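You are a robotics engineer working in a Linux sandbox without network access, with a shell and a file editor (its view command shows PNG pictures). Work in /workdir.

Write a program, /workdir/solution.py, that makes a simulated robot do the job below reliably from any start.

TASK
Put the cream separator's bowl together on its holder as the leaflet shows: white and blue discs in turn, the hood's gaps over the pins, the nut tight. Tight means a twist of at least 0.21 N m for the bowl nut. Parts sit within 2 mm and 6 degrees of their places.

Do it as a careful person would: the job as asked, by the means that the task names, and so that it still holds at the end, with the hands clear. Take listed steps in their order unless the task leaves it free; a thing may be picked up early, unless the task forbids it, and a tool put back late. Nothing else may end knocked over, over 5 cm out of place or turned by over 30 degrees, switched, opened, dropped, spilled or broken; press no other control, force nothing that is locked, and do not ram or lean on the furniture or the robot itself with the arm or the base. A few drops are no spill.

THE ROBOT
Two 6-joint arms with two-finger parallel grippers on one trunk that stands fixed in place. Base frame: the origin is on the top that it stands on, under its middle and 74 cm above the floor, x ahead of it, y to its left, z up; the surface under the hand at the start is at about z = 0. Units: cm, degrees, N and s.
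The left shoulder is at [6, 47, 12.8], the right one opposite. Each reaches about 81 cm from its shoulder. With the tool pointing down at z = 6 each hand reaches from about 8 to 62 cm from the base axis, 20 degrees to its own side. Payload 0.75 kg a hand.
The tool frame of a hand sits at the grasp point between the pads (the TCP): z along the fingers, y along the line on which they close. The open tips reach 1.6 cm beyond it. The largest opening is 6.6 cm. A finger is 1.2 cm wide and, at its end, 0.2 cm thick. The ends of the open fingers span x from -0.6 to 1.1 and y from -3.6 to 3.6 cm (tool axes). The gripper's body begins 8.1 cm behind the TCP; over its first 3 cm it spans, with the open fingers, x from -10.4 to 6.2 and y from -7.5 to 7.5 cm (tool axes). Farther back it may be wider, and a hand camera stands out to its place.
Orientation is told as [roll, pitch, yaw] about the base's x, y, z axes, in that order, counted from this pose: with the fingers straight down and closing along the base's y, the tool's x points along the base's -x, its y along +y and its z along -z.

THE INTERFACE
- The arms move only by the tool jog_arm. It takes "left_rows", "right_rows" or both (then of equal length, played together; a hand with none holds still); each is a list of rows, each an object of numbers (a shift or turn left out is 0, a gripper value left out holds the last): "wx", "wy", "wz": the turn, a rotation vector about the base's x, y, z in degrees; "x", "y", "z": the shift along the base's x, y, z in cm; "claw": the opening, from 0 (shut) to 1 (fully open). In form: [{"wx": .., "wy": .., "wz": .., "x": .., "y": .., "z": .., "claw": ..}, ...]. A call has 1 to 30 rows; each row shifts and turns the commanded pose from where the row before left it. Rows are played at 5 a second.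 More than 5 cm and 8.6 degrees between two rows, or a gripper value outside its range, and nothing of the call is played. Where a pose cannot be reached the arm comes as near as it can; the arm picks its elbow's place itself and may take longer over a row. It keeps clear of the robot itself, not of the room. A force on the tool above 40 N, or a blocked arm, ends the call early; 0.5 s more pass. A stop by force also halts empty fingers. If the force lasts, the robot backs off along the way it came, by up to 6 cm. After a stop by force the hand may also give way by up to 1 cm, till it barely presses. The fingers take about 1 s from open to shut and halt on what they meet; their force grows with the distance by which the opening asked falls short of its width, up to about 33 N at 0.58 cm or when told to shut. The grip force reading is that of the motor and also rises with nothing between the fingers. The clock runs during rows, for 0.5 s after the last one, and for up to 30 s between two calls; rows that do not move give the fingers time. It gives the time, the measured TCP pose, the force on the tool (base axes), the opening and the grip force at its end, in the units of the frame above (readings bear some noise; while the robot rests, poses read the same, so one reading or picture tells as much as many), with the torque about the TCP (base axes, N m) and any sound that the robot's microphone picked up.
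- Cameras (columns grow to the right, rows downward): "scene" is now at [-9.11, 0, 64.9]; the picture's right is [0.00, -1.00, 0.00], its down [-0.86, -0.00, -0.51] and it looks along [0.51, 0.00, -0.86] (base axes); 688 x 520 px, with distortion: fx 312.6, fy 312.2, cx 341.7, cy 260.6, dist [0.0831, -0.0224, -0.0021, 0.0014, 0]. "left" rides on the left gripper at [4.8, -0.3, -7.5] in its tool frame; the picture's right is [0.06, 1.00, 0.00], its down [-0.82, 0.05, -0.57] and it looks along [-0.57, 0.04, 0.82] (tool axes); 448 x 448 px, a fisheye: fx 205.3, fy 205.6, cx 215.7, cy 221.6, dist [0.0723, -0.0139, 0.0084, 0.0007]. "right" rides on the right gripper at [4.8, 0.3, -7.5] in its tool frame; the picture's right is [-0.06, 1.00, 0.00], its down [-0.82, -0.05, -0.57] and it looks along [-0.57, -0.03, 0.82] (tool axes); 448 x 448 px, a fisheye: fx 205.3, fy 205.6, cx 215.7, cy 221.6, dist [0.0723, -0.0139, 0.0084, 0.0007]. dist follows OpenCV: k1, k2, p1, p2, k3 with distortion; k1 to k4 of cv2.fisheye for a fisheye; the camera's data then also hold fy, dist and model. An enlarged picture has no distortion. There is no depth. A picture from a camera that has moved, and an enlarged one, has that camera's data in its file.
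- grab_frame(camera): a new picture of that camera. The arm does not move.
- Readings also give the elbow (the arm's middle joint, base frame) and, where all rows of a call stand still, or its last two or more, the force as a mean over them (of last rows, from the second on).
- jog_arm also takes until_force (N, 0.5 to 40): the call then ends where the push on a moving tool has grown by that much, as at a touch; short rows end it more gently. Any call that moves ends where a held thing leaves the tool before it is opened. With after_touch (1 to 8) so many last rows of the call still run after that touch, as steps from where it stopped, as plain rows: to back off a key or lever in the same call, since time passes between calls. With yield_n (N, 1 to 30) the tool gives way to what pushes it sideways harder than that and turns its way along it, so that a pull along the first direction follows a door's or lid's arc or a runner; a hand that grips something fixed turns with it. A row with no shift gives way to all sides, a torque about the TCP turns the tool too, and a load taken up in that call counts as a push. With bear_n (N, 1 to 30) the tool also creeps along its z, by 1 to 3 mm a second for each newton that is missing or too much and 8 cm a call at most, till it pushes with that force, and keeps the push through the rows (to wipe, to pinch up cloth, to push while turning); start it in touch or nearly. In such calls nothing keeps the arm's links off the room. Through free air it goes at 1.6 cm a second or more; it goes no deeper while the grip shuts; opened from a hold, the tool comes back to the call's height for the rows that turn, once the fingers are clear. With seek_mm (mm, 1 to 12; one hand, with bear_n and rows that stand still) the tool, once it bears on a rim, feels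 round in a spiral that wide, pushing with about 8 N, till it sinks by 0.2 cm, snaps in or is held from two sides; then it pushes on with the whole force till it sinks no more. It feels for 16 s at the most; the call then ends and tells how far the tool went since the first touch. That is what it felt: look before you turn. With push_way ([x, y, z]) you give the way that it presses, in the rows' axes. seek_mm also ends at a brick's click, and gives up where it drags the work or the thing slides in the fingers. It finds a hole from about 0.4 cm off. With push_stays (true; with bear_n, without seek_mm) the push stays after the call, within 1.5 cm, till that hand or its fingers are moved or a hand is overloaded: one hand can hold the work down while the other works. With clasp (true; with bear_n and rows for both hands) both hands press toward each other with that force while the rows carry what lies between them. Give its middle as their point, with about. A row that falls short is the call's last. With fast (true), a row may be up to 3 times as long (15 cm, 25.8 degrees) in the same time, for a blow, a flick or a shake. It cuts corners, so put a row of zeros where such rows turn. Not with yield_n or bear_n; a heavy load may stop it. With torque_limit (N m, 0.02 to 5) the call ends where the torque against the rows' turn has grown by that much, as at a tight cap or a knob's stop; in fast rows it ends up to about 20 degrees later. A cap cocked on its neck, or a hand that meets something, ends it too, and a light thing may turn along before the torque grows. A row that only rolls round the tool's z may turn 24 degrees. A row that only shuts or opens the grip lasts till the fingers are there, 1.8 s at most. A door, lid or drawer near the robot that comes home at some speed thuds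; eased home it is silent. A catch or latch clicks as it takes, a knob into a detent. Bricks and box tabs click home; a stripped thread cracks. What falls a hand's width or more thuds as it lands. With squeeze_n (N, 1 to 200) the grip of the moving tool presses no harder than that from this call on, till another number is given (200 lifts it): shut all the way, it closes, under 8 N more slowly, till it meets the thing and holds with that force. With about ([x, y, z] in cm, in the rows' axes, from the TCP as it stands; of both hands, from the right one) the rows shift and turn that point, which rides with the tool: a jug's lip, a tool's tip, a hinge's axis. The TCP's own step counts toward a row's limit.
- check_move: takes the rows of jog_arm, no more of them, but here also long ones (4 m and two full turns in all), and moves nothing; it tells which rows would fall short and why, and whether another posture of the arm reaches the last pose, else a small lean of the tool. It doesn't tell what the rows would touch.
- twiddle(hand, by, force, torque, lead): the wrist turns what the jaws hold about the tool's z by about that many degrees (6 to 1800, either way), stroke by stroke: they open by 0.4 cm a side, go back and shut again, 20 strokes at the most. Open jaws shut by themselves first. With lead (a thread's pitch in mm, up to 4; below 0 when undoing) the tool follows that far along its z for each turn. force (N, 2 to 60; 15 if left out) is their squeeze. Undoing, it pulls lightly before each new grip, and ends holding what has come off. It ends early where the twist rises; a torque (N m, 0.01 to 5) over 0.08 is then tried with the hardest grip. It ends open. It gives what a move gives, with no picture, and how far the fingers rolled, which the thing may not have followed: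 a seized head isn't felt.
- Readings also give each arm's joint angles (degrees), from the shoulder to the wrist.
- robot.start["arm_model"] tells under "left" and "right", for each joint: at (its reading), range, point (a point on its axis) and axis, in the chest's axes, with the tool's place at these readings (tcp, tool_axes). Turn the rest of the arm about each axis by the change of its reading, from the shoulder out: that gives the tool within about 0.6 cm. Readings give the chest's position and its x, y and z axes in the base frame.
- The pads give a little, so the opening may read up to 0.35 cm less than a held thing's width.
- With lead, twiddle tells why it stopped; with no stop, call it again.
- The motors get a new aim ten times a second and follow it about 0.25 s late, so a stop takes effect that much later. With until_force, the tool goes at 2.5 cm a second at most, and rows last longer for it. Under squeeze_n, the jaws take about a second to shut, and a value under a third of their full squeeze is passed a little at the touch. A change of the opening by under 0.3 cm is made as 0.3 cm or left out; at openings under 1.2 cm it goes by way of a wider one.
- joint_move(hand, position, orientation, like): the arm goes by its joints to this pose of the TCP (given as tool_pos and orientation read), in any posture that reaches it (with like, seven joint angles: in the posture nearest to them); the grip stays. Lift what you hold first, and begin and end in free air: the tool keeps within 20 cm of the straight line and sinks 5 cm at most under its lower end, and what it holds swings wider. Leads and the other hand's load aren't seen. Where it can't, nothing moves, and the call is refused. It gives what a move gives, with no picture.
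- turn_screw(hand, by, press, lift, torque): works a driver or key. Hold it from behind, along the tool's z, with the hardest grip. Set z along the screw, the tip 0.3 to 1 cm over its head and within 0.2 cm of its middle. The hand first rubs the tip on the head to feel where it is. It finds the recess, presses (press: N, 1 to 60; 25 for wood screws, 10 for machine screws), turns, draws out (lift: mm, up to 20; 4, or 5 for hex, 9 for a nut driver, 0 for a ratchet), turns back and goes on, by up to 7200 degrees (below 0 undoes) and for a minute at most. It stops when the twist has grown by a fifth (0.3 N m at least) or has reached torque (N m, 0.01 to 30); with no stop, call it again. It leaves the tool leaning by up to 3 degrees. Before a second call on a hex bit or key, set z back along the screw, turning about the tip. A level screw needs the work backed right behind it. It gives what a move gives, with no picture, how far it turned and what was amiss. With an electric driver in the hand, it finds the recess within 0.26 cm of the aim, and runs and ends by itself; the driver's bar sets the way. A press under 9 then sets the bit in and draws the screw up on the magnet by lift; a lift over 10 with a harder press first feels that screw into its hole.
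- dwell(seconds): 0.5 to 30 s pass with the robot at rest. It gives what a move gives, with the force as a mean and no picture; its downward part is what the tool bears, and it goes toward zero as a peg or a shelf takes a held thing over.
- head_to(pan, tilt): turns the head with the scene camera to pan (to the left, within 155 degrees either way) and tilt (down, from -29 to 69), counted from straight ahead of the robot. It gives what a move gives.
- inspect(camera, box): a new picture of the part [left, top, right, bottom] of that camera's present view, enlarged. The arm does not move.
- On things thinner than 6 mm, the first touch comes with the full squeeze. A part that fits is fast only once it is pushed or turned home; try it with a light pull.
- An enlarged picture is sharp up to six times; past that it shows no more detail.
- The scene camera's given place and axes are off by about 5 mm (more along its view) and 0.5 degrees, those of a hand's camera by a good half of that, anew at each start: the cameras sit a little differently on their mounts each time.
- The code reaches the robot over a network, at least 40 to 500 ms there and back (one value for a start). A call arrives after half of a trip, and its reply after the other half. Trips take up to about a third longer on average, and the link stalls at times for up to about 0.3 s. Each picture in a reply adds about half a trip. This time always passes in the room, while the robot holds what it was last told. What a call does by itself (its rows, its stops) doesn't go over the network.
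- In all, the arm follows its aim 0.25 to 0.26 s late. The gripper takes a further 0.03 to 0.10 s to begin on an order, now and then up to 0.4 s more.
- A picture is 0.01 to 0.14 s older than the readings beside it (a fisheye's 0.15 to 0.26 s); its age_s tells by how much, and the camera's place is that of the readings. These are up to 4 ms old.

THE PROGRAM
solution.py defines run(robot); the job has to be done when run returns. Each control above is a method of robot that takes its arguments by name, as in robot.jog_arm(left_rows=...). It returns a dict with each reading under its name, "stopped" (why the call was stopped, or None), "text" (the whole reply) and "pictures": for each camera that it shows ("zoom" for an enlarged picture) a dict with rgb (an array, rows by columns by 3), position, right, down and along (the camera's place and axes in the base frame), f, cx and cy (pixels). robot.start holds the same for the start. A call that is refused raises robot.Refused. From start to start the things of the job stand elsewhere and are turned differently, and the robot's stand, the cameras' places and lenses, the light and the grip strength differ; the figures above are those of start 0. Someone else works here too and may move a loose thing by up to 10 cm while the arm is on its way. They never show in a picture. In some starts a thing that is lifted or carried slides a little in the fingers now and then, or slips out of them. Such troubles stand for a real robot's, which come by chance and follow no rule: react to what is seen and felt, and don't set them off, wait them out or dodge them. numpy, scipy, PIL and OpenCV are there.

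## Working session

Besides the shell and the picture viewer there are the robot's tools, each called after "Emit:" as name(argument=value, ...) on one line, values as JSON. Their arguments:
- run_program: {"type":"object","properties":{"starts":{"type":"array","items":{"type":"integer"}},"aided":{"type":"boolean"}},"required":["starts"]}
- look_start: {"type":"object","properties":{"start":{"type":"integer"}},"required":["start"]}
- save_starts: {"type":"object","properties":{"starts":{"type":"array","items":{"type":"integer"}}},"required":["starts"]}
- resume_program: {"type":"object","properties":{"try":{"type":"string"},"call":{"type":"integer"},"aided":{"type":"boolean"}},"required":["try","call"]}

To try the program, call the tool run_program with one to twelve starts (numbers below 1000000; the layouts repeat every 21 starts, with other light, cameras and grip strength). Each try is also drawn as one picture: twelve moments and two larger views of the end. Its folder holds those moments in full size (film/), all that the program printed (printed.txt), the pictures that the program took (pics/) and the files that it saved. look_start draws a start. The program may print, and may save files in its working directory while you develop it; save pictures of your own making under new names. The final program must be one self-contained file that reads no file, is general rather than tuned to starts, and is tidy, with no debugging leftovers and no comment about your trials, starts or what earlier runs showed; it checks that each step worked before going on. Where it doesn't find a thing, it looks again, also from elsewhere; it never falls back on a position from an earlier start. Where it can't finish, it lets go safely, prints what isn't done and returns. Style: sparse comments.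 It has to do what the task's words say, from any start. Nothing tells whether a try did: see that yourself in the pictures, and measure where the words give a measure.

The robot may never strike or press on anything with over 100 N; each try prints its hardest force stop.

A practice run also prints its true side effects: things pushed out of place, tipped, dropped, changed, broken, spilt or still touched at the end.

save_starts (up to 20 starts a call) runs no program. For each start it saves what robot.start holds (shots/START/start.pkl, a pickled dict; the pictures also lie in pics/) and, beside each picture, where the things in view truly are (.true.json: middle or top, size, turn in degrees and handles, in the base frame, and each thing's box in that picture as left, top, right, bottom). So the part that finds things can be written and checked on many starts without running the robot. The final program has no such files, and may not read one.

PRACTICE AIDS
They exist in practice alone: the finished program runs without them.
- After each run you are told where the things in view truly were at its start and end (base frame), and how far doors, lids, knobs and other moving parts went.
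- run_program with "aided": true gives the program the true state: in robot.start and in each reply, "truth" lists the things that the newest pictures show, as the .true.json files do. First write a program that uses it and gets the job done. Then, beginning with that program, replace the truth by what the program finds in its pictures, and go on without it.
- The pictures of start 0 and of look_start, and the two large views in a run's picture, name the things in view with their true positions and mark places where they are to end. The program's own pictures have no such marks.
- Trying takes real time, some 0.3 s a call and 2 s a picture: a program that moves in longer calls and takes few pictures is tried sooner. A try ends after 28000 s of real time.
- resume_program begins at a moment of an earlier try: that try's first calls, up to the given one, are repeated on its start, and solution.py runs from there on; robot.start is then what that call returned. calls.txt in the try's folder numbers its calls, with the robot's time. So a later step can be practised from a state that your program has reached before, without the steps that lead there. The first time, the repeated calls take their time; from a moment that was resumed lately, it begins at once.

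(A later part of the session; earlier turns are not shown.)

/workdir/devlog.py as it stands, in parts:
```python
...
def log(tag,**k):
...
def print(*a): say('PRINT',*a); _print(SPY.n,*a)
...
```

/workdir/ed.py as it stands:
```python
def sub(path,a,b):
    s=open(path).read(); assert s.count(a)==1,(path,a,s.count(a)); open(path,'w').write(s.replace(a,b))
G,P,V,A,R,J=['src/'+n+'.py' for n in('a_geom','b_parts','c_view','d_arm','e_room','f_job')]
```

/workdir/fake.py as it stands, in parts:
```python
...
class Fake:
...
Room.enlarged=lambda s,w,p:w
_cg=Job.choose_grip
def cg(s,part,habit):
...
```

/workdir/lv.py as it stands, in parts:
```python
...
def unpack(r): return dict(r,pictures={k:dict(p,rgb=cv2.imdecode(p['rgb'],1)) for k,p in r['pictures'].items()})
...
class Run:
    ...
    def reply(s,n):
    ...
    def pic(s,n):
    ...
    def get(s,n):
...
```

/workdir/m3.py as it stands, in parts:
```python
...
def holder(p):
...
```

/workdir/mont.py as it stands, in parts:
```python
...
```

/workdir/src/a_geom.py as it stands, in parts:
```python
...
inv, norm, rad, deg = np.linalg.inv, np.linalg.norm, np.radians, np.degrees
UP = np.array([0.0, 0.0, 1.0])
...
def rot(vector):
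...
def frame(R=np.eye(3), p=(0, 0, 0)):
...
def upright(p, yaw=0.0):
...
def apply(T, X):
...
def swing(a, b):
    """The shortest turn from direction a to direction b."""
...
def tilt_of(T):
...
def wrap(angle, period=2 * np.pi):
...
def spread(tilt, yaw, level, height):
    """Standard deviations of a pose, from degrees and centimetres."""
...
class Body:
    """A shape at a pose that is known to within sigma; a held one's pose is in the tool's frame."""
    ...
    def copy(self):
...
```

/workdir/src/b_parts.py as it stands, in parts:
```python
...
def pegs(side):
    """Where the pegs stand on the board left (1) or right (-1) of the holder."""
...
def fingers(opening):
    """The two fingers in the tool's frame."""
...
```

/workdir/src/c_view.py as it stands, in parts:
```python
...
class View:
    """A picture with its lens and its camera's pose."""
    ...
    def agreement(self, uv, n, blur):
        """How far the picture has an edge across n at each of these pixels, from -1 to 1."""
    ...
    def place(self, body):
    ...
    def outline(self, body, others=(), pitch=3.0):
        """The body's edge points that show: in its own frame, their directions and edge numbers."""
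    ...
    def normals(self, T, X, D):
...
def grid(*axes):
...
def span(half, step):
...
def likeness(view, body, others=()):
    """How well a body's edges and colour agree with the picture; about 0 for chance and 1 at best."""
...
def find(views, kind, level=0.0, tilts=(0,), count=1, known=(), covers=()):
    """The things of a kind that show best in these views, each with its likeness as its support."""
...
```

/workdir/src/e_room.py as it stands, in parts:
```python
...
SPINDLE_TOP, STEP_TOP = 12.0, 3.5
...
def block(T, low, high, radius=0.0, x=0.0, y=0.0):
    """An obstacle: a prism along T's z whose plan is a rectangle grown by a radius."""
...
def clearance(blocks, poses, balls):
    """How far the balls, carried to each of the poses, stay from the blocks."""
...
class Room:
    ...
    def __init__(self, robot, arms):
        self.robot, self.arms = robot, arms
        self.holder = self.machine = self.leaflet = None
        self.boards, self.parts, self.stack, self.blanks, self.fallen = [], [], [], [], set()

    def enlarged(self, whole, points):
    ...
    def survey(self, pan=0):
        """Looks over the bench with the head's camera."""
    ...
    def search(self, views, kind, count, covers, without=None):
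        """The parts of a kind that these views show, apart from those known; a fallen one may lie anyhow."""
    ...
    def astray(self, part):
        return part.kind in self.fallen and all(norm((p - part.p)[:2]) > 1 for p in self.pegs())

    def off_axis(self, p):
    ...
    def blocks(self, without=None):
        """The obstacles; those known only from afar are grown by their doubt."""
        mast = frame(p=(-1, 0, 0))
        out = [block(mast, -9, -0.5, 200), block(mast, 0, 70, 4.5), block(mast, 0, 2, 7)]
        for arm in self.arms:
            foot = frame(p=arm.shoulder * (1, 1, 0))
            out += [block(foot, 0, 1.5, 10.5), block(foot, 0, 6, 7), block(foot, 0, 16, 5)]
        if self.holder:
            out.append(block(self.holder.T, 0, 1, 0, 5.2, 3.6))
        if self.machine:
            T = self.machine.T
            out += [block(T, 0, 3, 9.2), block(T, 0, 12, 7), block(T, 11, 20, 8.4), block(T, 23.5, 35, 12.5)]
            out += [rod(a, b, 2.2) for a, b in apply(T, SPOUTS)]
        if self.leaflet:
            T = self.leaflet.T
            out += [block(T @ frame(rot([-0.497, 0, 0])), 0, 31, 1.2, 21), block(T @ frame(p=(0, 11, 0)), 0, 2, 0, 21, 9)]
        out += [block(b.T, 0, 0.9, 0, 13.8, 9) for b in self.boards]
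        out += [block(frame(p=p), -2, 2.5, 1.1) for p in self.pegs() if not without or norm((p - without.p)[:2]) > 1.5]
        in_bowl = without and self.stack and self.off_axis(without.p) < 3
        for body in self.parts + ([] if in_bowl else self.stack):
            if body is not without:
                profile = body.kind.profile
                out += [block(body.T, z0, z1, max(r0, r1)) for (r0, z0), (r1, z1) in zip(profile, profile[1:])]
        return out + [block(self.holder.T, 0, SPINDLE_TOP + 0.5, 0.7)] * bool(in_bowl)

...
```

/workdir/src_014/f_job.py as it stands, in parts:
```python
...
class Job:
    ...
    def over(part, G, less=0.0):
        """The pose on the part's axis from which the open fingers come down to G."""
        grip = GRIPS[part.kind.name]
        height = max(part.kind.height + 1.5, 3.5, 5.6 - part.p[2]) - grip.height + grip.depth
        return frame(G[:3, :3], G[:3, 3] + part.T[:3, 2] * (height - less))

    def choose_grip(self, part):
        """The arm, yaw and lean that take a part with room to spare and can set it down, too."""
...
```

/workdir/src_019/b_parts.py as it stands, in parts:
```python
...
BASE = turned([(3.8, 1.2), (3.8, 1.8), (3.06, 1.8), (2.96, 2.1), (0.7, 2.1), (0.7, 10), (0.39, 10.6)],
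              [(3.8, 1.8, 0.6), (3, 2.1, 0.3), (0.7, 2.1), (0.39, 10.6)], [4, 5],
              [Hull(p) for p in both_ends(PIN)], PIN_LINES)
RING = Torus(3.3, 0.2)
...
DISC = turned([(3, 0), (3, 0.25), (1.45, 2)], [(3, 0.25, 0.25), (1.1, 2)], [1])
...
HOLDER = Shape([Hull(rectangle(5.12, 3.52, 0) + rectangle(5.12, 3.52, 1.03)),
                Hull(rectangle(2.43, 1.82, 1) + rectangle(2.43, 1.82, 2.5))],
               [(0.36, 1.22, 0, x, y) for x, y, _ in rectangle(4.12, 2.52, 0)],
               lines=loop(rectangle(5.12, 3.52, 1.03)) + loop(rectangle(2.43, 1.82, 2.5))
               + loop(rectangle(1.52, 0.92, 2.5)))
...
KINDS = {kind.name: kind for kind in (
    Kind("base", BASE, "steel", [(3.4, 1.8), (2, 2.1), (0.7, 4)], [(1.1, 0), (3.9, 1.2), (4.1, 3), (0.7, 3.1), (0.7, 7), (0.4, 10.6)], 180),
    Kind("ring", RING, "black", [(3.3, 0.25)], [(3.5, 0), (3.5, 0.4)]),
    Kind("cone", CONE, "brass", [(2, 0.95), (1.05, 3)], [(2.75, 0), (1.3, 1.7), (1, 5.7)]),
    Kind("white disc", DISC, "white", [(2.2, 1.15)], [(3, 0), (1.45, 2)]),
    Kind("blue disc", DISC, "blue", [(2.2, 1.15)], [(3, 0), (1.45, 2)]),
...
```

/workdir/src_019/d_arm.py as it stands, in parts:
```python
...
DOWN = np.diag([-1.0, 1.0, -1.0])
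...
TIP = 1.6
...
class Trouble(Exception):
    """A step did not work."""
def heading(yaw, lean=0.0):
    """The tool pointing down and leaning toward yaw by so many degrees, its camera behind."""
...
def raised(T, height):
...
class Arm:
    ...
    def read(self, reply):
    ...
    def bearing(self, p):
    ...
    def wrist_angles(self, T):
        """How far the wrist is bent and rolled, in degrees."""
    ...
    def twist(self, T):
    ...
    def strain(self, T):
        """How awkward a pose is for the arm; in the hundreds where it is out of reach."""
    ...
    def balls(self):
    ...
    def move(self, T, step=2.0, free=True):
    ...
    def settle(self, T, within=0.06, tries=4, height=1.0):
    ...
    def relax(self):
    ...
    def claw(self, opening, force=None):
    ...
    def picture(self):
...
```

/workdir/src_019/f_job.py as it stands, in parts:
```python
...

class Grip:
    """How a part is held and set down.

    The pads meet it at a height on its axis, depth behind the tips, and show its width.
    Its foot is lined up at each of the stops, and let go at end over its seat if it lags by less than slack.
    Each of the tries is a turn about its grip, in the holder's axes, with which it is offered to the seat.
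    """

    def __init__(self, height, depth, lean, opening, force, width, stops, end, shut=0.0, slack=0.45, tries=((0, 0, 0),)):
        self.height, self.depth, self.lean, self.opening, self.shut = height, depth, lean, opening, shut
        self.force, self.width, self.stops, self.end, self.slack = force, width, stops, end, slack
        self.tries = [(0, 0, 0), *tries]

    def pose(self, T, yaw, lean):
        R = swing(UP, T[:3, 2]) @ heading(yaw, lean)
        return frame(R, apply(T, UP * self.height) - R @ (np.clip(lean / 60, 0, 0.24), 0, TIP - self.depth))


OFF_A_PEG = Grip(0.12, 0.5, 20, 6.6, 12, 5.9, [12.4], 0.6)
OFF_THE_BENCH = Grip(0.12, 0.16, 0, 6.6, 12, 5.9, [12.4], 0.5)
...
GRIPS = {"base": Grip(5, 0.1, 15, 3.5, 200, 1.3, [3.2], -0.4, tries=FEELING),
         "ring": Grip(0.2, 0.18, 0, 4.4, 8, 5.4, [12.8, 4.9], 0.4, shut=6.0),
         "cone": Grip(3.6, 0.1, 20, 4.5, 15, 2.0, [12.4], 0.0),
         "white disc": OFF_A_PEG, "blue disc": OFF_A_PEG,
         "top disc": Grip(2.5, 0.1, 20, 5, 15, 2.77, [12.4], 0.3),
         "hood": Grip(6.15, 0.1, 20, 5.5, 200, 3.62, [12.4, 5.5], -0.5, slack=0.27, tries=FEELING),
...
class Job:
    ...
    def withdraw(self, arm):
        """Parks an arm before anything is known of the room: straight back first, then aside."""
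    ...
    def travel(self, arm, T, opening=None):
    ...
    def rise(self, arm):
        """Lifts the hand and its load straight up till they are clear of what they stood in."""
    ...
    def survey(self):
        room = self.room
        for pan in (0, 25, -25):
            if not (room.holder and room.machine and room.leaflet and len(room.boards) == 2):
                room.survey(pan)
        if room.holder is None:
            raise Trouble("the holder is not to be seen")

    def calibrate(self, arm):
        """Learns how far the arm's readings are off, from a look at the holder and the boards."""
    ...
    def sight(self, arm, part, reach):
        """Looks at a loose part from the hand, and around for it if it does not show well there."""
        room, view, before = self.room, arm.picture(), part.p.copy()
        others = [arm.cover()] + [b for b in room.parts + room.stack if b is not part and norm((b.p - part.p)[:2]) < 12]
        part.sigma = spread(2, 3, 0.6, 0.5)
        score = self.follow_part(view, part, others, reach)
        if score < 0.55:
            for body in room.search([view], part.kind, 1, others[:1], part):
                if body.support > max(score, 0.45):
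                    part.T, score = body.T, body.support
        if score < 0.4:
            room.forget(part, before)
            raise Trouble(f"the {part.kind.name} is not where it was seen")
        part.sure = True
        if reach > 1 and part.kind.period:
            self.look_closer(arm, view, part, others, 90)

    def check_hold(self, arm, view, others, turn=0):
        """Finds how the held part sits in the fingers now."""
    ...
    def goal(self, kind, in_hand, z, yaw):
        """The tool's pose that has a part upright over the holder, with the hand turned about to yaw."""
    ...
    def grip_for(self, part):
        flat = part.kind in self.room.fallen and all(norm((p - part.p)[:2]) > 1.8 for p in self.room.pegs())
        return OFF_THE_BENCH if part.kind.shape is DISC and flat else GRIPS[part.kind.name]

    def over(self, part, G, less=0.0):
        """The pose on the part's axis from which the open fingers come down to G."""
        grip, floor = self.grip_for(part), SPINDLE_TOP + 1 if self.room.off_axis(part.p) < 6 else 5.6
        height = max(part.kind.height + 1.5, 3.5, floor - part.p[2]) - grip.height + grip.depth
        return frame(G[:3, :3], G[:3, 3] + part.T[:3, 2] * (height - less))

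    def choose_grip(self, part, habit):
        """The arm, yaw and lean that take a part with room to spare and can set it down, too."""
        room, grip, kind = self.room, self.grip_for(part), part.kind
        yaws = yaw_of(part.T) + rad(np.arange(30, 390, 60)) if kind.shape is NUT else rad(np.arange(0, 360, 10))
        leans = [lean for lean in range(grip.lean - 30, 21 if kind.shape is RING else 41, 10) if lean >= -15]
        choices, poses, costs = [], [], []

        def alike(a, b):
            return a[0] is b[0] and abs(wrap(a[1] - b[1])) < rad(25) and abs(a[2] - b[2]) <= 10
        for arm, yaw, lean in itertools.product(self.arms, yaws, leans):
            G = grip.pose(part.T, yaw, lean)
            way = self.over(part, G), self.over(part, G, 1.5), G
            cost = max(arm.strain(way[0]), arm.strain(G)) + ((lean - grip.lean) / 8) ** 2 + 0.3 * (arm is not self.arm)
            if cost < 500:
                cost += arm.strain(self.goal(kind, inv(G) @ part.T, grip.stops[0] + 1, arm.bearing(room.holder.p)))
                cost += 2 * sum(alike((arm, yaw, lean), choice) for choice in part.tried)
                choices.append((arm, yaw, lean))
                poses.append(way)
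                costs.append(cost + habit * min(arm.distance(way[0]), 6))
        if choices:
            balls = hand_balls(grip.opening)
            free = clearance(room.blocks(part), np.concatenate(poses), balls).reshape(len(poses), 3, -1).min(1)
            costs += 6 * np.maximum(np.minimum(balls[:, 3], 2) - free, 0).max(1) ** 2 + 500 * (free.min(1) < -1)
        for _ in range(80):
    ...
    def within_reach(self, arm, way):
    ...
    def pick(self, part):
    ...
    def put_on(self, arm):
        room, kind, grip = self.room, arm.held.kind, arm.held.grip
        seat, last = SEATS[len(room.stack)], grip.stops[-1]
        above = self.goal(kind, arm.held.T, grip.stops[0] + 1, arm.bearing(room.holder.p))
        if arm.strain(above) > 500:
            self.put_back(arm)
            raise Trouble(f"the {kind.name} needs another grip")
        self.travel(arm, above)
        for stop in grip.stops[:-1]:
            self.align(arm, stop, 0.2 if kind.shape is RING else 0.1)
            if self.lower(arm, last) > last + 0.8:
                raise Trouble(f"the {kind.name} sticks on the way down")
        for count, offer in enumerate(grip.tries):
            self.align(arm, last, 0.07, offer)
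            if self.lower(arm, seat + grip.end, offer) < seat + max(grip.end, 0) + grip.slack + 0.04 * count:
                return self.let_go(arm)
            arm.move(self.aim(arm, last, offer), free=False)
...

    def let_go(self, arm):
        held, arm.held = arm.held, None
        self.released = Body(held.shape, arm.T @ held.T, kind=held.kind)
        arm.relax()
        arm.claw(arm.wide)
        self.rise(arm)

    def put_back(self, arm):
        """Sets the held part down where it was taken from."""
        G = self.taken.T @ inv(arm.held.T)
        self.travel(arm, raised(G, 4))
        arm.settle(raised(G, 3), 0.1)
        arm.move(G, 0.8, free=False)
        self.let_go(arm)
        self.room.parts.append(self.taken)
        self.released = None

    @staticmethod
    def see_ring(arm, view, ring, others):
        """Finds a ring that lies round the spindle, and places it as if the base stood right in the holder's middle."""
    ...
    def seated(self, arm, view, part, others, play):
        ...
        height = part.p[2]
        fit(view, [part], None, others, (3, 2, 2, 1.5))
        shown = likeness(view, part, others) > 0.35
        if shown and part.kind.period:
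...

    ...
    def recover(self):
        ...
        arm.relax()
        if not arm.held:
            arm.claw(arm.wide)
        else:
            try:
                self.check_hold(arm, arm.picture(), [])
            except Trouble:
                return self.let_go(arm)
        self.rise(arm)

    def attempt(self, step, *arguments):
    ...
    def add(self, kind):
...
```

View /workdir/start0/pics/000_scene.png

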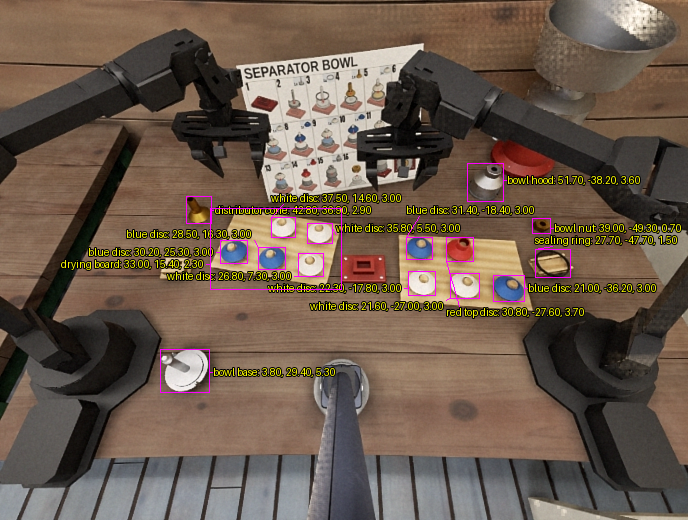

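```bash
cd /workdir && python3 - <<'E'
from ed import *
sub(J,'''class Grip:
    """How a part is held and set down.
''','''STEEP = 0.55
# How far the tool can lean to set a part down, and the tilt from which that part still comes to rest upright.
LEAN_RANGE, RIGHTING_TILT = (-65, 80), 63


def approach(T):
    """Where the hand comes to a part from: along its axis, or from above if it lies on its side."""
    return T[:3, 2] * np.sign(T[2, 2]) if abs(T[2, 2]) > STEEP else UP


def righting(in_hand):
    """The tool's lean that brings a held part most nearly upright, and the tilt that then remains."""
    needed = deg(np.arctan2(-in_hand[0, 2], -in_hand[2, 2]))
    lean = np.clip(needed, *LEAN_RANGE)
    return lean, needed - lean


class Grip:
    """How a part is held and set down.
''')
sub(J,'''        R = swing(UP, T[:3, 2]) @ heading(yaw, lean)
        return frame(R, apply(T, UP * self.height) - R @ (np.clip(lean / 60, 0, 0.24), 0, TIP - self.depth))
''','''        R = swing(UP, approach(T)) @ heading(yaw, lean)
        return frame(R, apply(T, UP * self.height) - R @ (np.clip(lean / 60, 0, 0.24), 0, TIP - self.depth))

    def across(self):
        """The grip for the same part when it lies on its side."""
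        return Grip(self.height + 0.55, 0.6, -15, self.opening, self.force, self.width, self.stops, self.end)
''')
sub(J,'''        if room.holder is None:
            raise Trouble("the holder is not to be seen")
''','''        if room.holder is None:
            raise Trouble("the holder is not to be seen")
        room.ring_rest = [block(b.T, -2, 0, 4) for b in room.parts if b.shape is RING]
''')
sub(J,'''        if score < 0.55:
            for body in room.search([view]''','''        if score < 0.55 or (reach > 1 and room.astray(part)):
            for body in room.search([view]''')
sub(J,'''        flat = part.kind in self.room.fallen and all(norm((p - part.p)[:2]) > 1.8 for p in self.room.pegs())
        return OFF_THE_BENCH if part.kind.shape is DISC and flat else GRIPS[part.kind.name]
''','''        grip = GRIPS[part.kind.name]
        if part.T[2, 2] <= STEEP:
            return OFF_A_PEG if part.T[2, 2] < -STEEP else grip.across()
        return OFF_THE_BENCH if part.shape is DISC and self.room.astray(part) else grip
''')
sub(J,'''        """The pose on the part's axis from which the open fingers come down to G."""
        grip, floor = self.grip_for(part), SPINDLE_TOP + 1 if self.room.off_axis(part.p) < 6 else 5.6
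        height = max(part.kind.height + 1.5, 3.5, floor - part.p[2]) - grip.height + grip.depth
        return frame(G[:3, :3], G[:3, 3] + part.T[:3, 2] * (height - less))
''','''        """The pose over a part from which the open fingers come down to G."""
        grip, floor = self.grip_for(part), SPINDLE_TOP + 1 if self.room.off_axis(part.p) < 6 else 5.6
        height = max(part.kind.height + 1.5, 3.5, floor - part.p[2]) - grip.height + grip.depth
        return frame(G[:3, :3], G[:3, 3] + approach(part.T) * ((height if part.T[2, 2] > STEEP else 4.5) - less))
''')
sub(J,'''        choices, poses, costs = [], [], []

        def alike''','''        standing, choices, poses, costs = part.T[2, 2] > STEEP, [], [], []
        if not standing:
            leans = range(-40, 41, 10)
        if abs(part.T[2, 2]) <= STEEP:
            yaws = np.arctan2(part.T[1, 2], part.T[0, 2]) + np.array([0, np.pi])

        def alike''')
sub(J,'''            cost = max(arm.strain(way[0]), arm.strain(G)) + ((lean - grip.lean) / 8) ** 2 + 0.3 * (arm is not self.arm)
            if cost < 500:
                cost += arm.strain(self.goal(kind, inv(G) @ part.T, grip.stops[0] + 1, arm.bearing(room.holder.p)))
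                cost += 2 * sum''','''            cost, in_hand = max(arm.strain(way[0]), arm.strain(G)) + 0.3 * (arm is not self.arm), inv(G) @ part.T
            if cost < 500:
                if standing:
                    cost += arm.strain(self.goal(kind, in_hand, grip.stops[0] + 1, arm.bearing(room.holder.p)))
                    cost += ((lean - grip.lean) / 8) ** 2
                else:
                    cost += (lean / 30) ** 2 + (righting(in_hand)[1] / 12) ** 2
                cost += 2 * sum''')
sub(J,'''        if arm.strain(above) > 500:
            self.put_back(arm)''','''        if arm.strain(above) > 500 or self.taken.T[2, 2] <= STEEP:
            self.put_back(arm)''')
sub(J,'''    def put_back(self, arm):
        """Sets the held part down where it was taken from."""
        G = self.taken.T @ inv(arm.held.T)
        self.travel(arm, raised(G, 4))
        arm.settle(raised(G, 3), 0.1)
        arm.move(G, 0.8, free=False)
        self.let_go(arm)
        self.room.parts.append(self.taken)
        self.released = None
''','''    def free_spot(self, arm):
        """The tool's pose that has the held part just over a free spot, upright if it can be, or else on its head."""
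        room, balls, (lean, tilt) = self.room, arm.balls(), righting(arm.held.T)
        lean = lean if abs(tilt) < RIGHTING_TILT else wrap(lean + tilt + 180, 360)
        height = 0.4 - (balls[:, :3] @ heading(0, lean)[2] - balls[:, 3]).min()
        spots = grid(np.arange(8, 50, 3), span(42, 3), rad(np.arange(0, 360, 30)))
        poses = [frame(heading(yaw, lean), (x, y, height)) for x, y, yaw in spots]
        poses = [G for G in poses if arm.strain(G) < 20]
        free = clearance(room.blocks()[1:] + room.ring_rest, poses, balls).min(1)
        costs = [arm.strain(G) + 0.05 * norm((G - self.taken.T)[:2, 3]) for G in poses] + np.maximum(5 - free, 0) ** 2
        for best in np.argsort(costs)[:40]:
            if free[best] > 0.5 and self.within_reach(arm, [raised(poses[best], 4), poses[best]]):
                return poses[best], abs(tilt) < RIGHTING_TILT
        raise Trouble(f"there is no room to set the {arm.held.kind.name} down")

    def put_back(self, arm):
        """Sets the held part down where it was taken from; one that was toppled is stood up on a free spot."""
        part = self.taken
        G, T = part.T @ inv(arm.held.T), part.T
        if min(T[2, 2], -G[2, 2]) <= STEEP or not self.within_reach(arm, [raised(G, 4), G]):
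            G, stands = self.free_spot(arm)
            p = apply(G @ arm.held.T, part.kind.middle) * (1, 1, 0)
            T = upright(p) if stands else frame(DOWN, p + UP * part.kind.height)
            self.room.fallen.add(part.kind)
        self.travel(arm, raised(G, 4))
        arm.settle(raised(G, 3), 0.1)
        arm.move(G, 0.8, free=False)
        part.T = T
        self.room.parts.append(part)
        try:
            self.let_go(arm)
        finally:
            self.released = None
''')
sub(J,'shown = likeness(view, part, others) > 0.35','shown = likeness(view, part, others) > 0.48')
sub(R,'''        self.boards, self.parts, self.stack, self.blanks, self.fallen = [], [], [], [], set()
''','''        self.boards, self.ring_rest, self.parts, self.stack, self.blanks, self.fallen = [], [], [], [], [], set()
''')
sub(R,'''        return part.kind in self.fallen and all(norm((p - part.p)[:2]) > 1 for p in self.pegs())''',
'''        return part.kind in self.fallen and all(norm((p - part.p)[:2]) > 1.5 for p in self.pegs())''')
sub(R,'''        """The obstacles; those known only from afar are grown by their doubt."""''','''        """The obstacles, the bench first; those known only from afar are grown by their doubt."""''')
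E
cat lv.py | head -70; cat dev.py | head -5; ls
```

```text
from dev import *
import os
def unpack(r): return dict(r,pictures={k:dict(p,rgb=cv2.imdecode(p['rgb'],1)) for k,p in r['pictures'].items()})
def load(path):
    f=open(path,'rb'); L=[]
    while f.peek(1): L.append(pickle.load(f))
    return L[0] if len(L)==1 else L
class Run:
    def __init__(s,run):
        s.L=load(f'runs/{run}/log.pkl'); s.calls={l['n']:l for l in s.L if l['tag']=='call'}
        s.fits={}
        for l in s.L:
            if l['tag']=='fit': s.fits.setdefault(l['n'],[]).append(l)
    def reply(s,n):
        while s.calls[n]['name']!='jog_arm': n-=1
        return s.calls[n]['r']
    def pic(s,n):
        while not s.calls[n]['r']['pictures']: n-=1
        return n
    def get(s,n):
        n=s.pic(n); r=unpack(s.calls[n]['r']); v=View(list(r['pictures'].values())[0]); v.n=n; v.truth=r.get('truth'); B={}; side=s.calls[n]['k']['camera']
        for f in s.fits.get(n,[]):
            v.T=f['cam'].copy(); v.hand=f['hand']
            for i,(name,T,held,*_) in enumerate(f['bodies']):
                k=KINDS.get(name); sh=k.shape if k else HOLDER if name=='holder' else board(1 if i==1 else -1) if name=='board' else None
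                if sh: B[name,i,len(f['bodies'])]=Body(sh,T.copy(),kind=k,held=held)
        cov=[Body(fingers(s.reply(n)[side+'_opening'])[0],np.eye(4),held=True)] if side!='scene' else []
        return v,list(B.values()),cov
def out(ims,cols):
    if os.path.exists('pics/a.png'): os.remove('pics/a.png')
    mont(ims,'pics/a.png',cols)
def show(run,ns,cols=3,z=1.2):
    R=Run(run); ims=[]
    for n in ns:
        v,B,c=R.get(abs(n)); im=draw(v,B if n>0 else [],c,z=z*448/v.rgb.shape[1]); cv2.putText(im,f'{v.n}',(3,14),0,.5,(0,255,255)); ims.append(im)
    out(ims,cols)
if __name__=='__main__':
    show(sys.argv[1],[int(a) for a in sys.argv[4:]],int(sys.argv[2]),float(sys.argv[3]))
import glob,pickle,json,sys
for _f in sorted(glob.glob('/workdir/src/[a-f]_*.py')): exec(compile(open(_f).read(),_f,'exec'))
from mont import mont
np.set_printoptions(precision=2,suppress=True,linewidth=170)
def draw(v,bodies,cover=(),z=2,gamma=.8,crop=None):
__pycache__
armdata.pkl
brass.pkl
col.pkl
dev.py
devlog.py
ed.py
exp2.py
explib.py
fake.py
faults.py
fing.py
fing2.py
hy.py
kin.py
kin2.py
lay.py
lv.py
m1.py
m2.py
m3.py
mk.sh
mont.py
o1.txt
o2.txt
pics
ridge.pkl
rooms.pkl
rp.py
rp2.py
runs
sc.py
sh.py
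sh.sh
shape.py
sheet.py
shots
solution.py
src
src_014
src_016
src_017
src_018
src_019
start0
t1.py
t10.py
t11.py
t12.py
t13.py
t14.py
t15.py
t16.py
t17.py
t18.py
t18b.py
t19.py
t2.py
t20.py
t21.py
t22.py
t23.py
t24.py
t25.py
t26.py
t27.py
t28.py
t29.py
t3.py
t30.py
t31.py
t32.py
t33.py
t34.py
t35.py
t36.py
t37.py
t38.py
t4.py
t5.py
t6.py
t7.py
t8.py
t9.py
tt.py
vis0.py
x3.py
x4.py
x5.py
x6.py
x7.py
```

```bash
cd /workdir && python3 - <<'E'
from ed import *
sub(J,'leans = range(-40, 41, 10)','leans = range(-45, 46, 15)')
sub(J,'''    def let_go(self, arm):
        held, arm.held = arm.held, None
        self.released = Body(held.shape, arm.T @ held.T, kind=held.kind)
        arm.relax()
''','''    def let_go(self, arm):
        self.released = Body(arm.held.shape, arm.T @ arm.held.T, kind=arm.held.kind)
        self.open_up(arm)

    def open_up(self, arm):
        arm.held = None
        arm.relax()
''')
sub(J,'''        try:
            self.let_go(arm)
        finally:
            self.released = None
''','''        self.open_up(arm)
''')
sub(J,'''        arm.relax()
        if not arm.held:
            arm.claw(arm.wide)
        else:
            try:
                self.check_hold(arm, arm.picture(), [])
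            except Trouble:
                return self.let_go(arm)
        self.rise(arm)
''','''        if not arm.held:
            return self.open_up(arm)
        arm.relax()
        try:
            self.check_hold(arm, arm.picture(), [])
        except Trouble:
            return self.let_go(arm)
        self.rise(arm)
''')
s=open('fake.py').read()
open('t39.py','w').write(s[:s.index('_cg=Job.choose_grip')]+'''
F=Fake(); job=Job(F)
for arm in job.arms[::-1]: job.withdraw(arm)
job.survey(); room=job.room; rng=np.random.default_rng(int(sys.argv[3]))
_fs=Job.free_spot
def fs(s,arm):
    t0=time.time(); G,ok=_fs(s,arm); T=G@arm.held.T
    print('    spot',G[:3,3],'twist %.0f'%deg(arm.twist(G)),np.round(arm.wrist_angles(G)),ok,'tilt %.0f drop %.1f'%(tilt_of(T),apply(T,arm.held.kind.bulk)[:,2].min()),'%.1fs'%(time.time()-t0)); return G,ok
Job.free_spot=fs
_cg=Job.choose_grip
def cg(s,part,habit):
    r=_cg(s,part,habit); G=s.grip_for(part).pose(part.T,*r[1:])
    if not habit: print('    grip',r[0].side,'twist %.0f lean %d bend %.0f roll %.0f'%(deg(r[0].twist(G)),r[2],*r[0].wrist_angles(G)))
    return r
Job.choose_grip=cg
dev.find=lambda *a,**k:[]
for name,tilt in [('base',110),('cone',108),('hood',97),('top disc',116),('white disc',180),('top disc',180)]*2:
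    kind=KINDS[name]; part=next(b for b in room.parts if b.kind is kind); T0=part.T.copy(); room.fallen={kind}; part.tried=[]
    while True:
        R=rot(UP*rng.uniform(0,6.28))@rot([rad(tilt),0,0]); T=frame(R,(rng.uniform(8,48),rng.uniform(-40,40),0-(kind.bulk@R.T)[:,2].min()))
        if clearance(room.blocks(part)[1:],[T],np.c_[kind.bulk,np.zeros(len(kind.bulk))]).min()>0: break
    part.T=T; print(name,T[:3,3],'axis %.0f'%deg(np.arctan2(T[1,2],T[0,2])))
    try:
        for k in range(3):
            job.pick(part); job.put_back(job.arm)
            if part.T[2,2]>.9: break
    except Trouble as e: print('    TROUBLE',e); job.arm.held=None
    part.T=T0
    if part not in room.parts: room.parts.append(part)
''')
E
export OMP_NUM_THREADS=1; (python3 t39.py 5 0 1 > o1.txt 2>&1 &  python3 t39.py 9 0 2 > o2.txt 2>&1; wait); cat o1.txt o2.txt
```

```text
base [ 46.02 -28.47   4.88] axis 94
    grip right twist 63 lean 0 bend 65 roll 63
    spot [ 47.   -36.     6.49] twist -75 [ 90. 141.] True tilt 30 drop 0.6 1.0s
cone [20.47 -6.13  2.71] axis -109
    grip right twist 1 lean 15 bend 35 roll 1
    spot [  8.   -12.     5.77] twist 123 [68. 35.] True tilt 28 drop 0.6 1.2s
hood [38.14  3.05  4.  ] axis -80
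    grip right twist 47 lean 15 bend 63 roll 57
    spot [14.   -6.    8.38] twist 161 [39. 29.] True tilt 17 drop 0.6 1.3s
top disc [ 39.54 -15.74   2.75] axis 29
    grip right twist -14 lean 15 bend 44 roll 19
    spot [  8.  -18.    5.9] twist -86 [ 95. 156.] True tilt 51 drop 1.2 0.9s
white disc [13.36 -7.75  2.  ] axis 73
    grip right twist 140 lean -45 bend 38 roll 57
    spot [ 11.  -12.    5.9] twist -52 [ 79. 159.] True tilt 55 drop 3.2 0.9s
top disc [27.41 38.46  3.4 ] axis 11
    grip left twist 2 lean -45 bend 92 roll 1
    TROUBLE the fingers missed the top disc
base [36.99  3.3   4.88] axis -104
    grip right twist 19 lean 30 bend 33 roll 39
    spot [11.   -9.    6.45] twist 157 [46. 24.] True tilt 15 drop 0.6 1.6s
cone [12.63  9.88  2.71] axis 96
    grip left twist -5 lean 15 bend 32 roll 8
    spot [ 8.   12.    5.77] twist 177 [44.  3.] True tilt 28 drop 0.6 1.2s
hood [32.52 33.38  4.  ] axis -171
    grip left twist 46 lean 15 bend 43 roll 69
    spot [29.   39.    8.38] twist 109 [82. 31.] True tilt 17 drop 0.6 1.2s
top disc [18.4  27.19  2.75] axis 123
    grip left twist 2 lean 30 bend 16 roll 8
    spot [23.   39.    5.77] twist 85 [88. 20.] True tilt 21 drop 1.6 1.1s
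white disc [15.66 24.19  2.  ] axis -167
    grip left twist -71 lean -45 bend 76 roll 29
    spot [11.  12.   5.9] twist 52 [ 79. 159.] True tilt 55 drop 3.2 0.8s
top disc [11.26 28.42  3.4 ] axis -21
    grip left twist 4 lean -45 bend 89 roll 2
    TROUBLE the fingers missed the top disc
base [43.65 22.05  4.88] axis 94
    grip left twist 121 lean -30 bend 49 roll 83
    spot [47.   27.    6.32] twist -94 [105. 132.] True tilt 0 drop 0.6 1.1s
cone [ 12.29 -31.64   2.71] axis 160
    grip right twist 77 lean -30 bend 62 roll 33
    spot [  8.   -15.     5.56] twist -56 [ 80. 160.] True tilt 0 drop 1.2 0.9s
hood [33.78 -7.48  4.  ] axis -144
    grip right twist -22 lean 30 bend 26 roll 57
    spot [  8.   -15.     7.64] twist -176 [38.  6.] True tilt 2 drop 0.6 1.3s
top disc [31.74 28.97  2.75] axis 96
    grip left twist -54 lean 30 bend 41 roll 108
    spot [32.   33.    5.77] twist 58 [103.  26.] True tilt 21 drop 1.6 1.2s
white disc [43.69  9.1   2.  ] axis 68
    grip left twist 145 lean -45 bend 34 roll 81
    spot [47.  24.   5.9] twist -91 [102. 130.] True tilt 55 drop 3.2 0.9s
top disc [ 9.54 16.16  3.4 ] axis -54
    grip left twist -75 lean -45 bend 80 roll 37
    TROUBLE the fingers missed the top disc
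base [43.91 26.81  4.88] axis 74
    grip left twist 95 lean -30 bend 66 roll 65
    spot [47.   27.    6.32] twist -94 [105. 132.] True tilt 0 drop 0.6 1.0s
cone [ 8.8  26.64  2.71] axis -49
    grip left twist 28 lean 0 bend 47 roll 28
    spot [47.  15.   5.9] twist -82 [ 96. 124.] True tilt 28 drop 0.8 0.9s
hood [45.09 22.77  4.  ] axis 17
    grip left twist 43 lean 0 bend 72 roll 43
    spot [47.   24.    8.35] twist -91 [103. 128.] True tilt 17 drop 0.6 0.9s
top disc [ 25.83 -14.53   2.75] axis -97
    grip right twist 27 lean 15 bend 36 roll 41
    spot [  8.   -15.     5.77] twist 154 [54. 22.] True tilt 36 drop 1.3 1.1s
white disc [  8.27 -28.16   2.  ] axis 98
    grip right twist 7 lean -45 bend 86 roll 3
    spot [  8.  -21.    5.9] twist -86 [ 95. 159.] True tilt 55 drop 3.2 0.9s
top disc [19.42 32.77  3.4 ] axis 131
    grip left twist -13 lean -45 bend 89 roll 5
    TROUBLE the fingers missed the top disc
```

```bash
cd /workdir && cat t35.py; echo ------; cat t28.py; echo -----; cat t34.py; grep -h "ring seated" runs/019_*/log.txt | cut -c1-120 | head -40
```

```text
from lv import *
import glob
def ridge(view,T,others):
    core=apply(T,rings([(RING.radius,RING.cord)],48)); D=np.roll(core,1,0)-np.roll(core,-1,0)
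    side=0.45*unit(np.cross(D,core-view.T[:3,3])); ok=view.unhidden(core,others,0.3)
    if ok.sum()<8: return 0
    a,b,c=(view.sample(view.tone,view.project((core+k*side)[ok])).mean(1) for k in(-1,0,1))
    return ramp(np.minimum(a,c)-b,.2,1.2).mean()
rows=[]
for d in sorted(glob.glob('runs/01[6789]_*')):
    run=d[5:]; R=Run(run)
    for n,fs in R.fits.items():
        if n not in R.calls: continue
        cand=[f for f in fs if len(f['bodies'])==1 and f['bodies'][0][0]=='ring']
        if not cand: continue
        r=unpack(R.calls[n]['r']); tr=[t for t in r.get('truth') or [] if t['name']=='sealing ring']
        v=View(list(r['pictures'].values())[0]); cam=R.calls[n]['k']['camera']; last=None
        cov=[Body(fingers(R.reply(n)[cam+'_opening'])[0],np.eye(4),held=True)] if cam!='scene' else []
        for i,f in enumerate(cand):
            if len(cand)>1 and len(cand)%2==0 and i%2==0: continue
            b=f['bodies'][0]; v.T=f['cam'];v.hand=f['hand']; B=Body(RING,b[1],kind=KINDS['ring'],held=b[2]); T=v.place(B)
            L=likeness(v,B,cov)
            if L<.35: continue
            e=norm(T[:3,3]+[0,0,.2]-tr[0]['centre']) if tr else 99
            rows.append((e<2.2,round(L,2),round(ridge(v,T,cov),2),run,n,cam,b[2],T[:3,3].round(1),round(e,1)))
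pickle.dump(rows,open('ridge.pkl','wb'))
t=sorted([r for r in rows if r[0] and r[1]>.55],key=lambda r:r[2]); print(len(t))
for r in t[:25]: print(*r)
t=sorted([r for r in rows if not r[0]],key=lambda r:-r[2]); print(len(t))
for r in t[:25]: print(*r)
print(); 
for r in sorted(t,key=lambda r:-r[1])[:12]: print(*r)
------
from lv import *
import glob,re
class A:
    def enlarged(s,v,p): return v
for d in sorted(glob.glob('runs/017_*')):
    R=Run(d.split('/')[1])
    for n in [int(l.split()[0]) for l in open(d+'/log.txt') if 'ring seated' in l][:2]:
        n=R.pic(n); F=R.fits[n]; r=unpack(R.calls[n]['r']); v=View(r['pictures']['zoom']); v.T=F[0]['cam'].copy(); v.hand=F[0]['hand']
        tr={t['name']:t for t in r['truth']}
        W=[f for f in R.fits[R.pic(n-1)] if f['bodies'][0][0]=='holder'][-1]['bodies']
        holder=Body(HOLDER,W[0][1]); base=Body(BASE,W[1][1].copy(),spread(0,1,.15,0),KINDS['base']); c=[Body(fingers(R.reply(n)['right_opening'])[0],np.eye(4),held=True)]
        ring=Body(RING,upright((*holder.p[:2],3.2)),spread(0,0,.2,0),KINDS['ring'])
        Job.see_ring(A(),v,ring,[holder,base]+c)
        print(d[-2:],n,(ring.p-holder.p)[:2],f'{norm((ring.p-holder.p)[:2]):.2f}','true',(np.array(tr['sealing ring']['centre'])-tr['bowl base']['centre'])[:2],tr['sealing ring']['centre'][2],f'L {ring.support:.2f}')
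-----
from lv import *
import glob
TN={'cone':'distributor cone','nut':'bowl nut'}
for d in sorted(glob.glob('runs/01[678]_*')):
    run=d[5:]; R=Run(run)
    ns=[n for n,c in sorted(R.calls.items()) if c['name']=='inspect' and c['k']['camera']=='scene'][:6]
    views=[View(unpack(R.calls[n]['r'])['pictures']['zoom']) for n in ns]
    tr={t['name']:t for t in R.L[0]['r']['truth']}
    for n in ns:
        for t in R.calls[n]['r'].get('truth') or []: tr.setdefault(t['name'],t)
    o=[]
    for name in TN:
        lv_,tl,sure=RESTS[name]
        f=find(views,KINDS[name],lv_,tl,2)
        o.append(name+' '+' '.join('%.2f(%.1f)'%(b.support,norm((b.p-tr[TN[name]]['centre'])[:2])) for b in f))
    print(run,*o)
228 368s ring seated False [-0.26 -0.46] L 0.48 true [-0.3 -0.5] 4.2
242 392s ring seated True [ 0.04 -0.01] L 0.69 true [0.  0.1] 3.4
81 143s ring seated False [-2.36  1.07] L -0.00 true [  6.3 -22.5] 3.5
100 164s ring seated False [-1.99 -0.82] L -0.00 true [  6.3 -22.5] 3.5
94 196s ring seated False [-0.41 -0.83] L 0.31 true [-0.4 -0.7] 4.2
110 226s ring seated True [-0.13 -0.01] L 0.88 true [0. 0.] 3.4
86 157s ring seated False [-1.18  0.28] L 0.72 true [-1.3  0.3] 3.5
100 176s ring seated True [ 0.04 -0.08] L 0.80 true [0. 0.] 3.4
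125 187s ring seated True [0.04 0.06] L 0.77 true [0. 0.] 3.4
92 198s ring seated True [0.05 0.05] L 0.56 true [0.  0.1] 3.4
```

```bash
cd /workdir && cat > t40.py <<'E'
from lv import *
import glob,re
part=int(sys.argv[1])
class A:
    def enlarged(s,v,p): return v
def old(v,b,o):
    T=v.place(b); X,D,_=v.outline(b,o)
    return v.agreement(*v.normals(T,X,D),0).mean() if len(X)>=12 else 0
for d in sorted(glob.glob('runs/01[6789]_*'))[part::2]:
    run=d[5:]; R=Run(run); lines=open(d+'/log.txt').read().split('\n'); o={'survey':[],'sight':[],'held':[],'seat':[]}
    ns=[n for n,c in sorted(R.calls.items()) if c['name']=='inspect' and c['k']['camera']=='scene'][:6]
    views=[View(unpack(R.calls[n]['r'])['pictures']['zoom']) for n in ns]
    tr=[t for n in ns for t in R.calls[n]['r'].get('truth') or [] if t['name']=='sealing ring']
    o['survey']=['%.2f(%.1f)'%(b.support,norm((b.p-tr[0]['centre'])[:2]) if tr else -1) for b in find(views,KINDS['ring'],1.3,(0,),2)]
    for l in lines:
        if not l: continue
        n=int(l.split()[0])
        if ' sight ' in l and ' ring ' in l or 'held ring' in l or ('picked' in l and 'ring' in l):
            n=R.pic(n); v,B,c=R.get(n)
            f=[f for f in R.fits.get(n,[]) if f['bodies'][0][0]=='ring']
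            if not f: continue
            b=f[-1]['bodies'][0]; ring=Body(RING,b[1],kind=KINDS['ring'],held=b[2]); oth=c+[b for b in B if b.shape is not RING]
            o['held' if b[2] else 'sight'].append('%.2f/%.2f'%(likeness(v,ring,oth),old(v,ring,oth)))
        if 'ring seated' in l and not run.startswith('016'):
            n=R.pic(n); F=R.fits[n]; r=unpack(R.calls[n]['r']); v=View(r['pictures']['zoom']); v.T=F[0]['cam'].copy(); v.hand=F[0]['hand']; side=R.calls[n]['k']['camera']
            tr={t['name']:t for t in r['truth']}
            W=[f for f in R.fits[R.pic(n-1)] if f['bodies'][0][0]=='holder'][-1]['bodies']
            holder=Body(HOLDER,W[0][1]); base=Body(BASE,W[1][1].copy(),spread(0,1,.15,0),KINDS['base']); c=[Body(fingers(R.reply(n)[side+'_opening'])[0],np.eye(4),held=True)]
            ring=Body(RING,upright((*holder.p[:2],3.2)),spread(0,0,.2,0),KINDS['ring'])
            Job.see_ring(A(),v,ring,[holder,base]+c)
            o['seat'].append('%.2f/%.2f(z%.1f)'%(ring.support,old(v,ring,[holder,base]+c),tr['sealing ring']['centre'][2] if 'sealing ring' in tr else -1))
    print(run,*[k+': '+' '.join(x[:5] if k!='held' else sorted(x)[:2]) for k,x in o.items()],flush=True)
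E
export OMP_NUM_THREADS=1; (python3 t40.py 0 > o1.txt 2>&1 &  python3 t40.py 1 > o2.txt 2>&1; wait); sort o1.txt o2.txt
```

```text
016_start21 survey: 0.84(0.9) 0.00(20.7) sight: 0.76/0.76 0.75/0.75 0.31/0.68 held: 0.86/0.86 0.87/0.87 seat: 
016_start23 survey: 0.86(1.4) 0.00(25.6) sight: 0.72/0.72 0.71/0.71 held: 0.80/0.80 0.80/0.80 seat: 
016_start24 survey: 0.86(1.6) 0.08(92.8) sight: 0.50/0.71 0.71/0.74 0.40/0.64 held: 0.70/0.70 0.75/0.75 seat: 
016_start25 survey: 0.82(0.2) 0.00(22.3) sight: 0.76/0.76 0.75/0.75 held: 0.82/0.82 0.83/0.83 seat: 
016_start28 survey: 0.87(0.7) 0.25(96.3) sight: 0.79/0.79 0.76/0.76 held: 0.85/0.85 0.86/0.86 seat: 
016_start30 survey: 0.48(1.1) 0.06(100.0) sight: 0.31/0.59 0.66/0.66 0.00/0.48 held: 0.72/0.72 0.79/0.79 seat: 
016_start31 survey: 0.81(0.5) 0.00(44.5) sight: 0.63/0.65 0.68/0.68 held: 0.63/0.63 0.82/0.82 seat: 
016_start32 survey: 0.88(0.7) 0.02(91.9) sight: 0.75/0.75 0.69/0.69 0.72/0.72 0.65/0.72 0.75/0.75 held: 0.77/0.77 0.83/0.83 seat: 
016_start36 survey: 0.77(1.0) 0.02(93.0) sight: 0.79/0.79 0.75/0.75 held: 0.67/0.67 0.84/0.84 seat: 
016_start37 survey: 0.84(1.3) 0.06(94.2) sight: 0.70/0.74 0.77/0.77 0.95/0.95 held: 0.84/0.84 0.85/0.85 seat: 
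016_start38 survey: 0.86(0.9) 0.06(97.5) sight: 0.80/0.80 0.76/0.76 0.75/0.75 0.72/0.72 held: 0.84/0.84 0.87/0.87 seat: 
016_start39 survey: 0.78(1.3) 0.00(47.9) sight: 0.52/0.65 0.65/0.65 held: 0.82/0.82 0.85/0.85 seat: 
017_start25 survey: 0.84(0.1) 0.00(22.3) sight: 0.65/0.78 0.82/0.82 held: 0.79/0.79 0.88/0.88 seat: 0.42/0.44(z3.6)
017_start32 survey: 0.87(0.6) 0.02(91.9) sight: 0.78/0.78 0.75/0.79 held: 0.85/0.85 0.88/0.88 seat: 0.84/0.48(z3.4) 0.67/0.50(z3.4)
017_start37 survey: 0.83(1.3) 0.05(94.2) sight: 0.73/0.81 0.80/0.80 held: 0.84/0.84 0.88/0.88 seat: 0.82/0.63(z3.4) 0.73/0.81(z3.4) 0.83/0.92(z3.4) 0.90/0.55(z3.4)
017_start38 survey: 0.87(0.9) 0.00(28.2) sight: 0.83/0.83 0.83/0.83 held: 0.80/0.80 0.92/0.92 seat: 0.92/0.56(z3.4) 0.51/0.71(z3.4) 0.84/0.80(z3.4)
017_start42 survey: 0.82(0.6) 0.09(82.3) sight: 0.76/0.76 0.73/0.73 held: 0.78/0.78 0.88/0.88 seat: 0.82/0.70(z3.4)
017_start44 survey: 0.86(1.4) 0.00(23.7) sight: 0.84/0.84 0.81/0.81 held: 0.87/0.87 0.90/0.90 seat: 0.85/0.51(z3.4)
017_start45 survey: 0.88(0.3) 0.04(93.6) sight: 0.81/0.81 0.78/0.78 0.00/0.72 held: 0.86/0.86 0.87/0.87 seat: 0.70/0.77(z3.6) 0.68/0.92(z3.4)
017_start49 survey: 0.80(2.2) 0.04(24.4) sight: 0.64/0.73 0.67/0.74 0.46/0.69 held: 0.81/0.81 0.87/0.87 seat: 0.81/0.75(z3.4)
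017_start51 survey: 0.57(1.0) 0.05(99.0) sight: 0.53/0.78 0.81/0.81 held: 0.86/0.86 0.91/0.91 seat: 0.85/0.43(z3.4)
017_start52 survey: 0.89(0.6) 0.01(96.9) sight: 0.84/0.84 0.86/0.86 0.00/0.36 0.00/0.20 held: 0.89/0.89 0.90/0.90 seat: 0.87/0.52(z3.4) 0.75/0.63(z3.4)
017_start56 survey: 0.68(0.8) 0.11(95.4) sight: 0.55/0.79 0.50/0.72 held: 0.82/0.82 0.84/0.84 seat: 0.70/0.71(z3.5) 0.71/0.74(z3.4) 0.86/0.84(z3.4) 0.81/0.47(z3.4) 0.77/0.50(z3.4)
017_start57 survey: 0.82(0.6) 0.00(27.0) sight: 0.87/0.87 0.83/0.83 0.84/0.84 0.00/0.17 0.00/0.20 held: 0.44/0.79 0.88/0.88 seat: 0.68/0.71(z3.4)
018_start37 survey: 0.84(1.3) 0.05(94.2) sight: 0.75/0.80 0.81/0.81 held: 0.86/0.86 0.88/0.88 seat: 0.29/0.45(z4.2) 0.64/0.50(z3.5)
018_start38 survey: 0.87(0.9) 0.00(28.2) sight: 0.80/0.80 0.83/0.83 held: 0.89/0.89 0.92/0.92 seat: 0.52/0.40(z4.1) 0.36/0.59(z4.1) 0.46/0.32(z4.1) 0.79/0.48(z3.4)
018_start43 survey: 0.89(1.2) 0.00(26.0) sight: 0.87/0.87 0.84/0.86 held: 0.88/0.88 0.89/0.89 seat: 0.80/0.32(z3.4)
018_start45 survey: 0.88(0.3) 0.04(93.6) sight: 0.80/0.80 0.79/0.79 0.79/0.79 0.62/0.75 0.50/0.67 held: 0.83/0.83 0.83/0.83 seat: 0.56/0.78(z3.6) 0.75/0.91(z3.4)
018_start47 survey: 0.83(1.0) 0.08(99.7) sight: 0.81/0.81 0.81/0.81 0.81/0.81 0.78/0.78 0.78/0.78 held: 0.87/0.87 0.87/0.87 seat: 0.34/0.31(z4.2) 0.83/0.57(z3.4)
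018_start48 survey: 0.87(1.3) 0.17(93.8) sight: 0.29/0.74 0.76/0.77 0.00/0.35 0.00/0.21 0.00/0.27 held: 0.83/0.83 0.85/0.85 seat: 0.69/0.73(z3.5) 0.81/0.89(z3.5) 0.56/0.85(z3.6) 0.56/0.73(z3.6) 0.49/0.70(z3.6)
018_start49 survey: 0.80(2.0) 0.03(24.5) sight: 0.58/0.75 0.61/0.73 0.57/0.67 0.57/0.67 0.65/0.72 held: 0.76/0.76 0.88/0.88 seat: 0.84/0.64(z3.4)
018_start52 survey: 0.91(0.5) 0.01(38.2) sight: 0.83/0.83 0.85/0.85 held: 0.89/0.89 0.89/0.89 seat: 0.87/0.58(z3.4)
018_start56 survey: 0.70(0.8) 0.14(95.4) sight: 0.53/0.77 0.44/0.74 held: 0.83/0.83 0.88/0.88 seat: 0.09/0.48(z4.2) 0.84/0.45(z3.4)
018_start57 survey: 0.82(0.6) 0.00(27.1) sight: 0.86/0.86 0.86/0.86 held: 0.86/0.86 0.88/0.88 seat: 0.81/0.50(z3.4)
019_start37 survey: 0.84(1.3) 0.05(94.2) sight: 0.73/0.81 0.81/0.81 held: 0.86/0.86 0.87/0.87 seat: 0.51/0.59(z4.2) 0.71/0.52(z3.4)
019_start38 survey: 0.86(0.9) 0.07(97.6) sight: 0.82/0.82 0.81/0.81 0.00/0.52 0.27/0.48 0.00/0.26 held: 0.92/0.92 seat: -0.00/-0.06(z3.5) -0.00/0.01(z3.5)
019_start47 survey: 0.83(1.0) 0.08(99.7) sight: 0.81/0.81 0.82/0.82 held: 0.82/0.82 0.87/0.87 seat: 0.31/0.29(z4.2) 0.88/0.72(z3.4)
019_start48 survey: 0.86(1.4) 0.15(93.8) sight: 0.49/0.76 0.77/0.77 held: 0.86/0.86 0.87/0.87 seat: 0.68/0.82(z3.5) 0.85/0.73(z3.4)
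019_start52 survey: 0.90(0.5) 0.00(21.3) sight: 0.84/0.84 0.85/0.85 held: 0.88/0.88 0.91/0.91 seat: 0.77/0.71(z3.4)
019_start57 survey: 0.82(0.5) 0.00(27.1) sight: 0.84/0.84 0.83/0.83 held: 0.88/0.88 0.89/0.89 seat: 0.84/0.35(z3.4)
```

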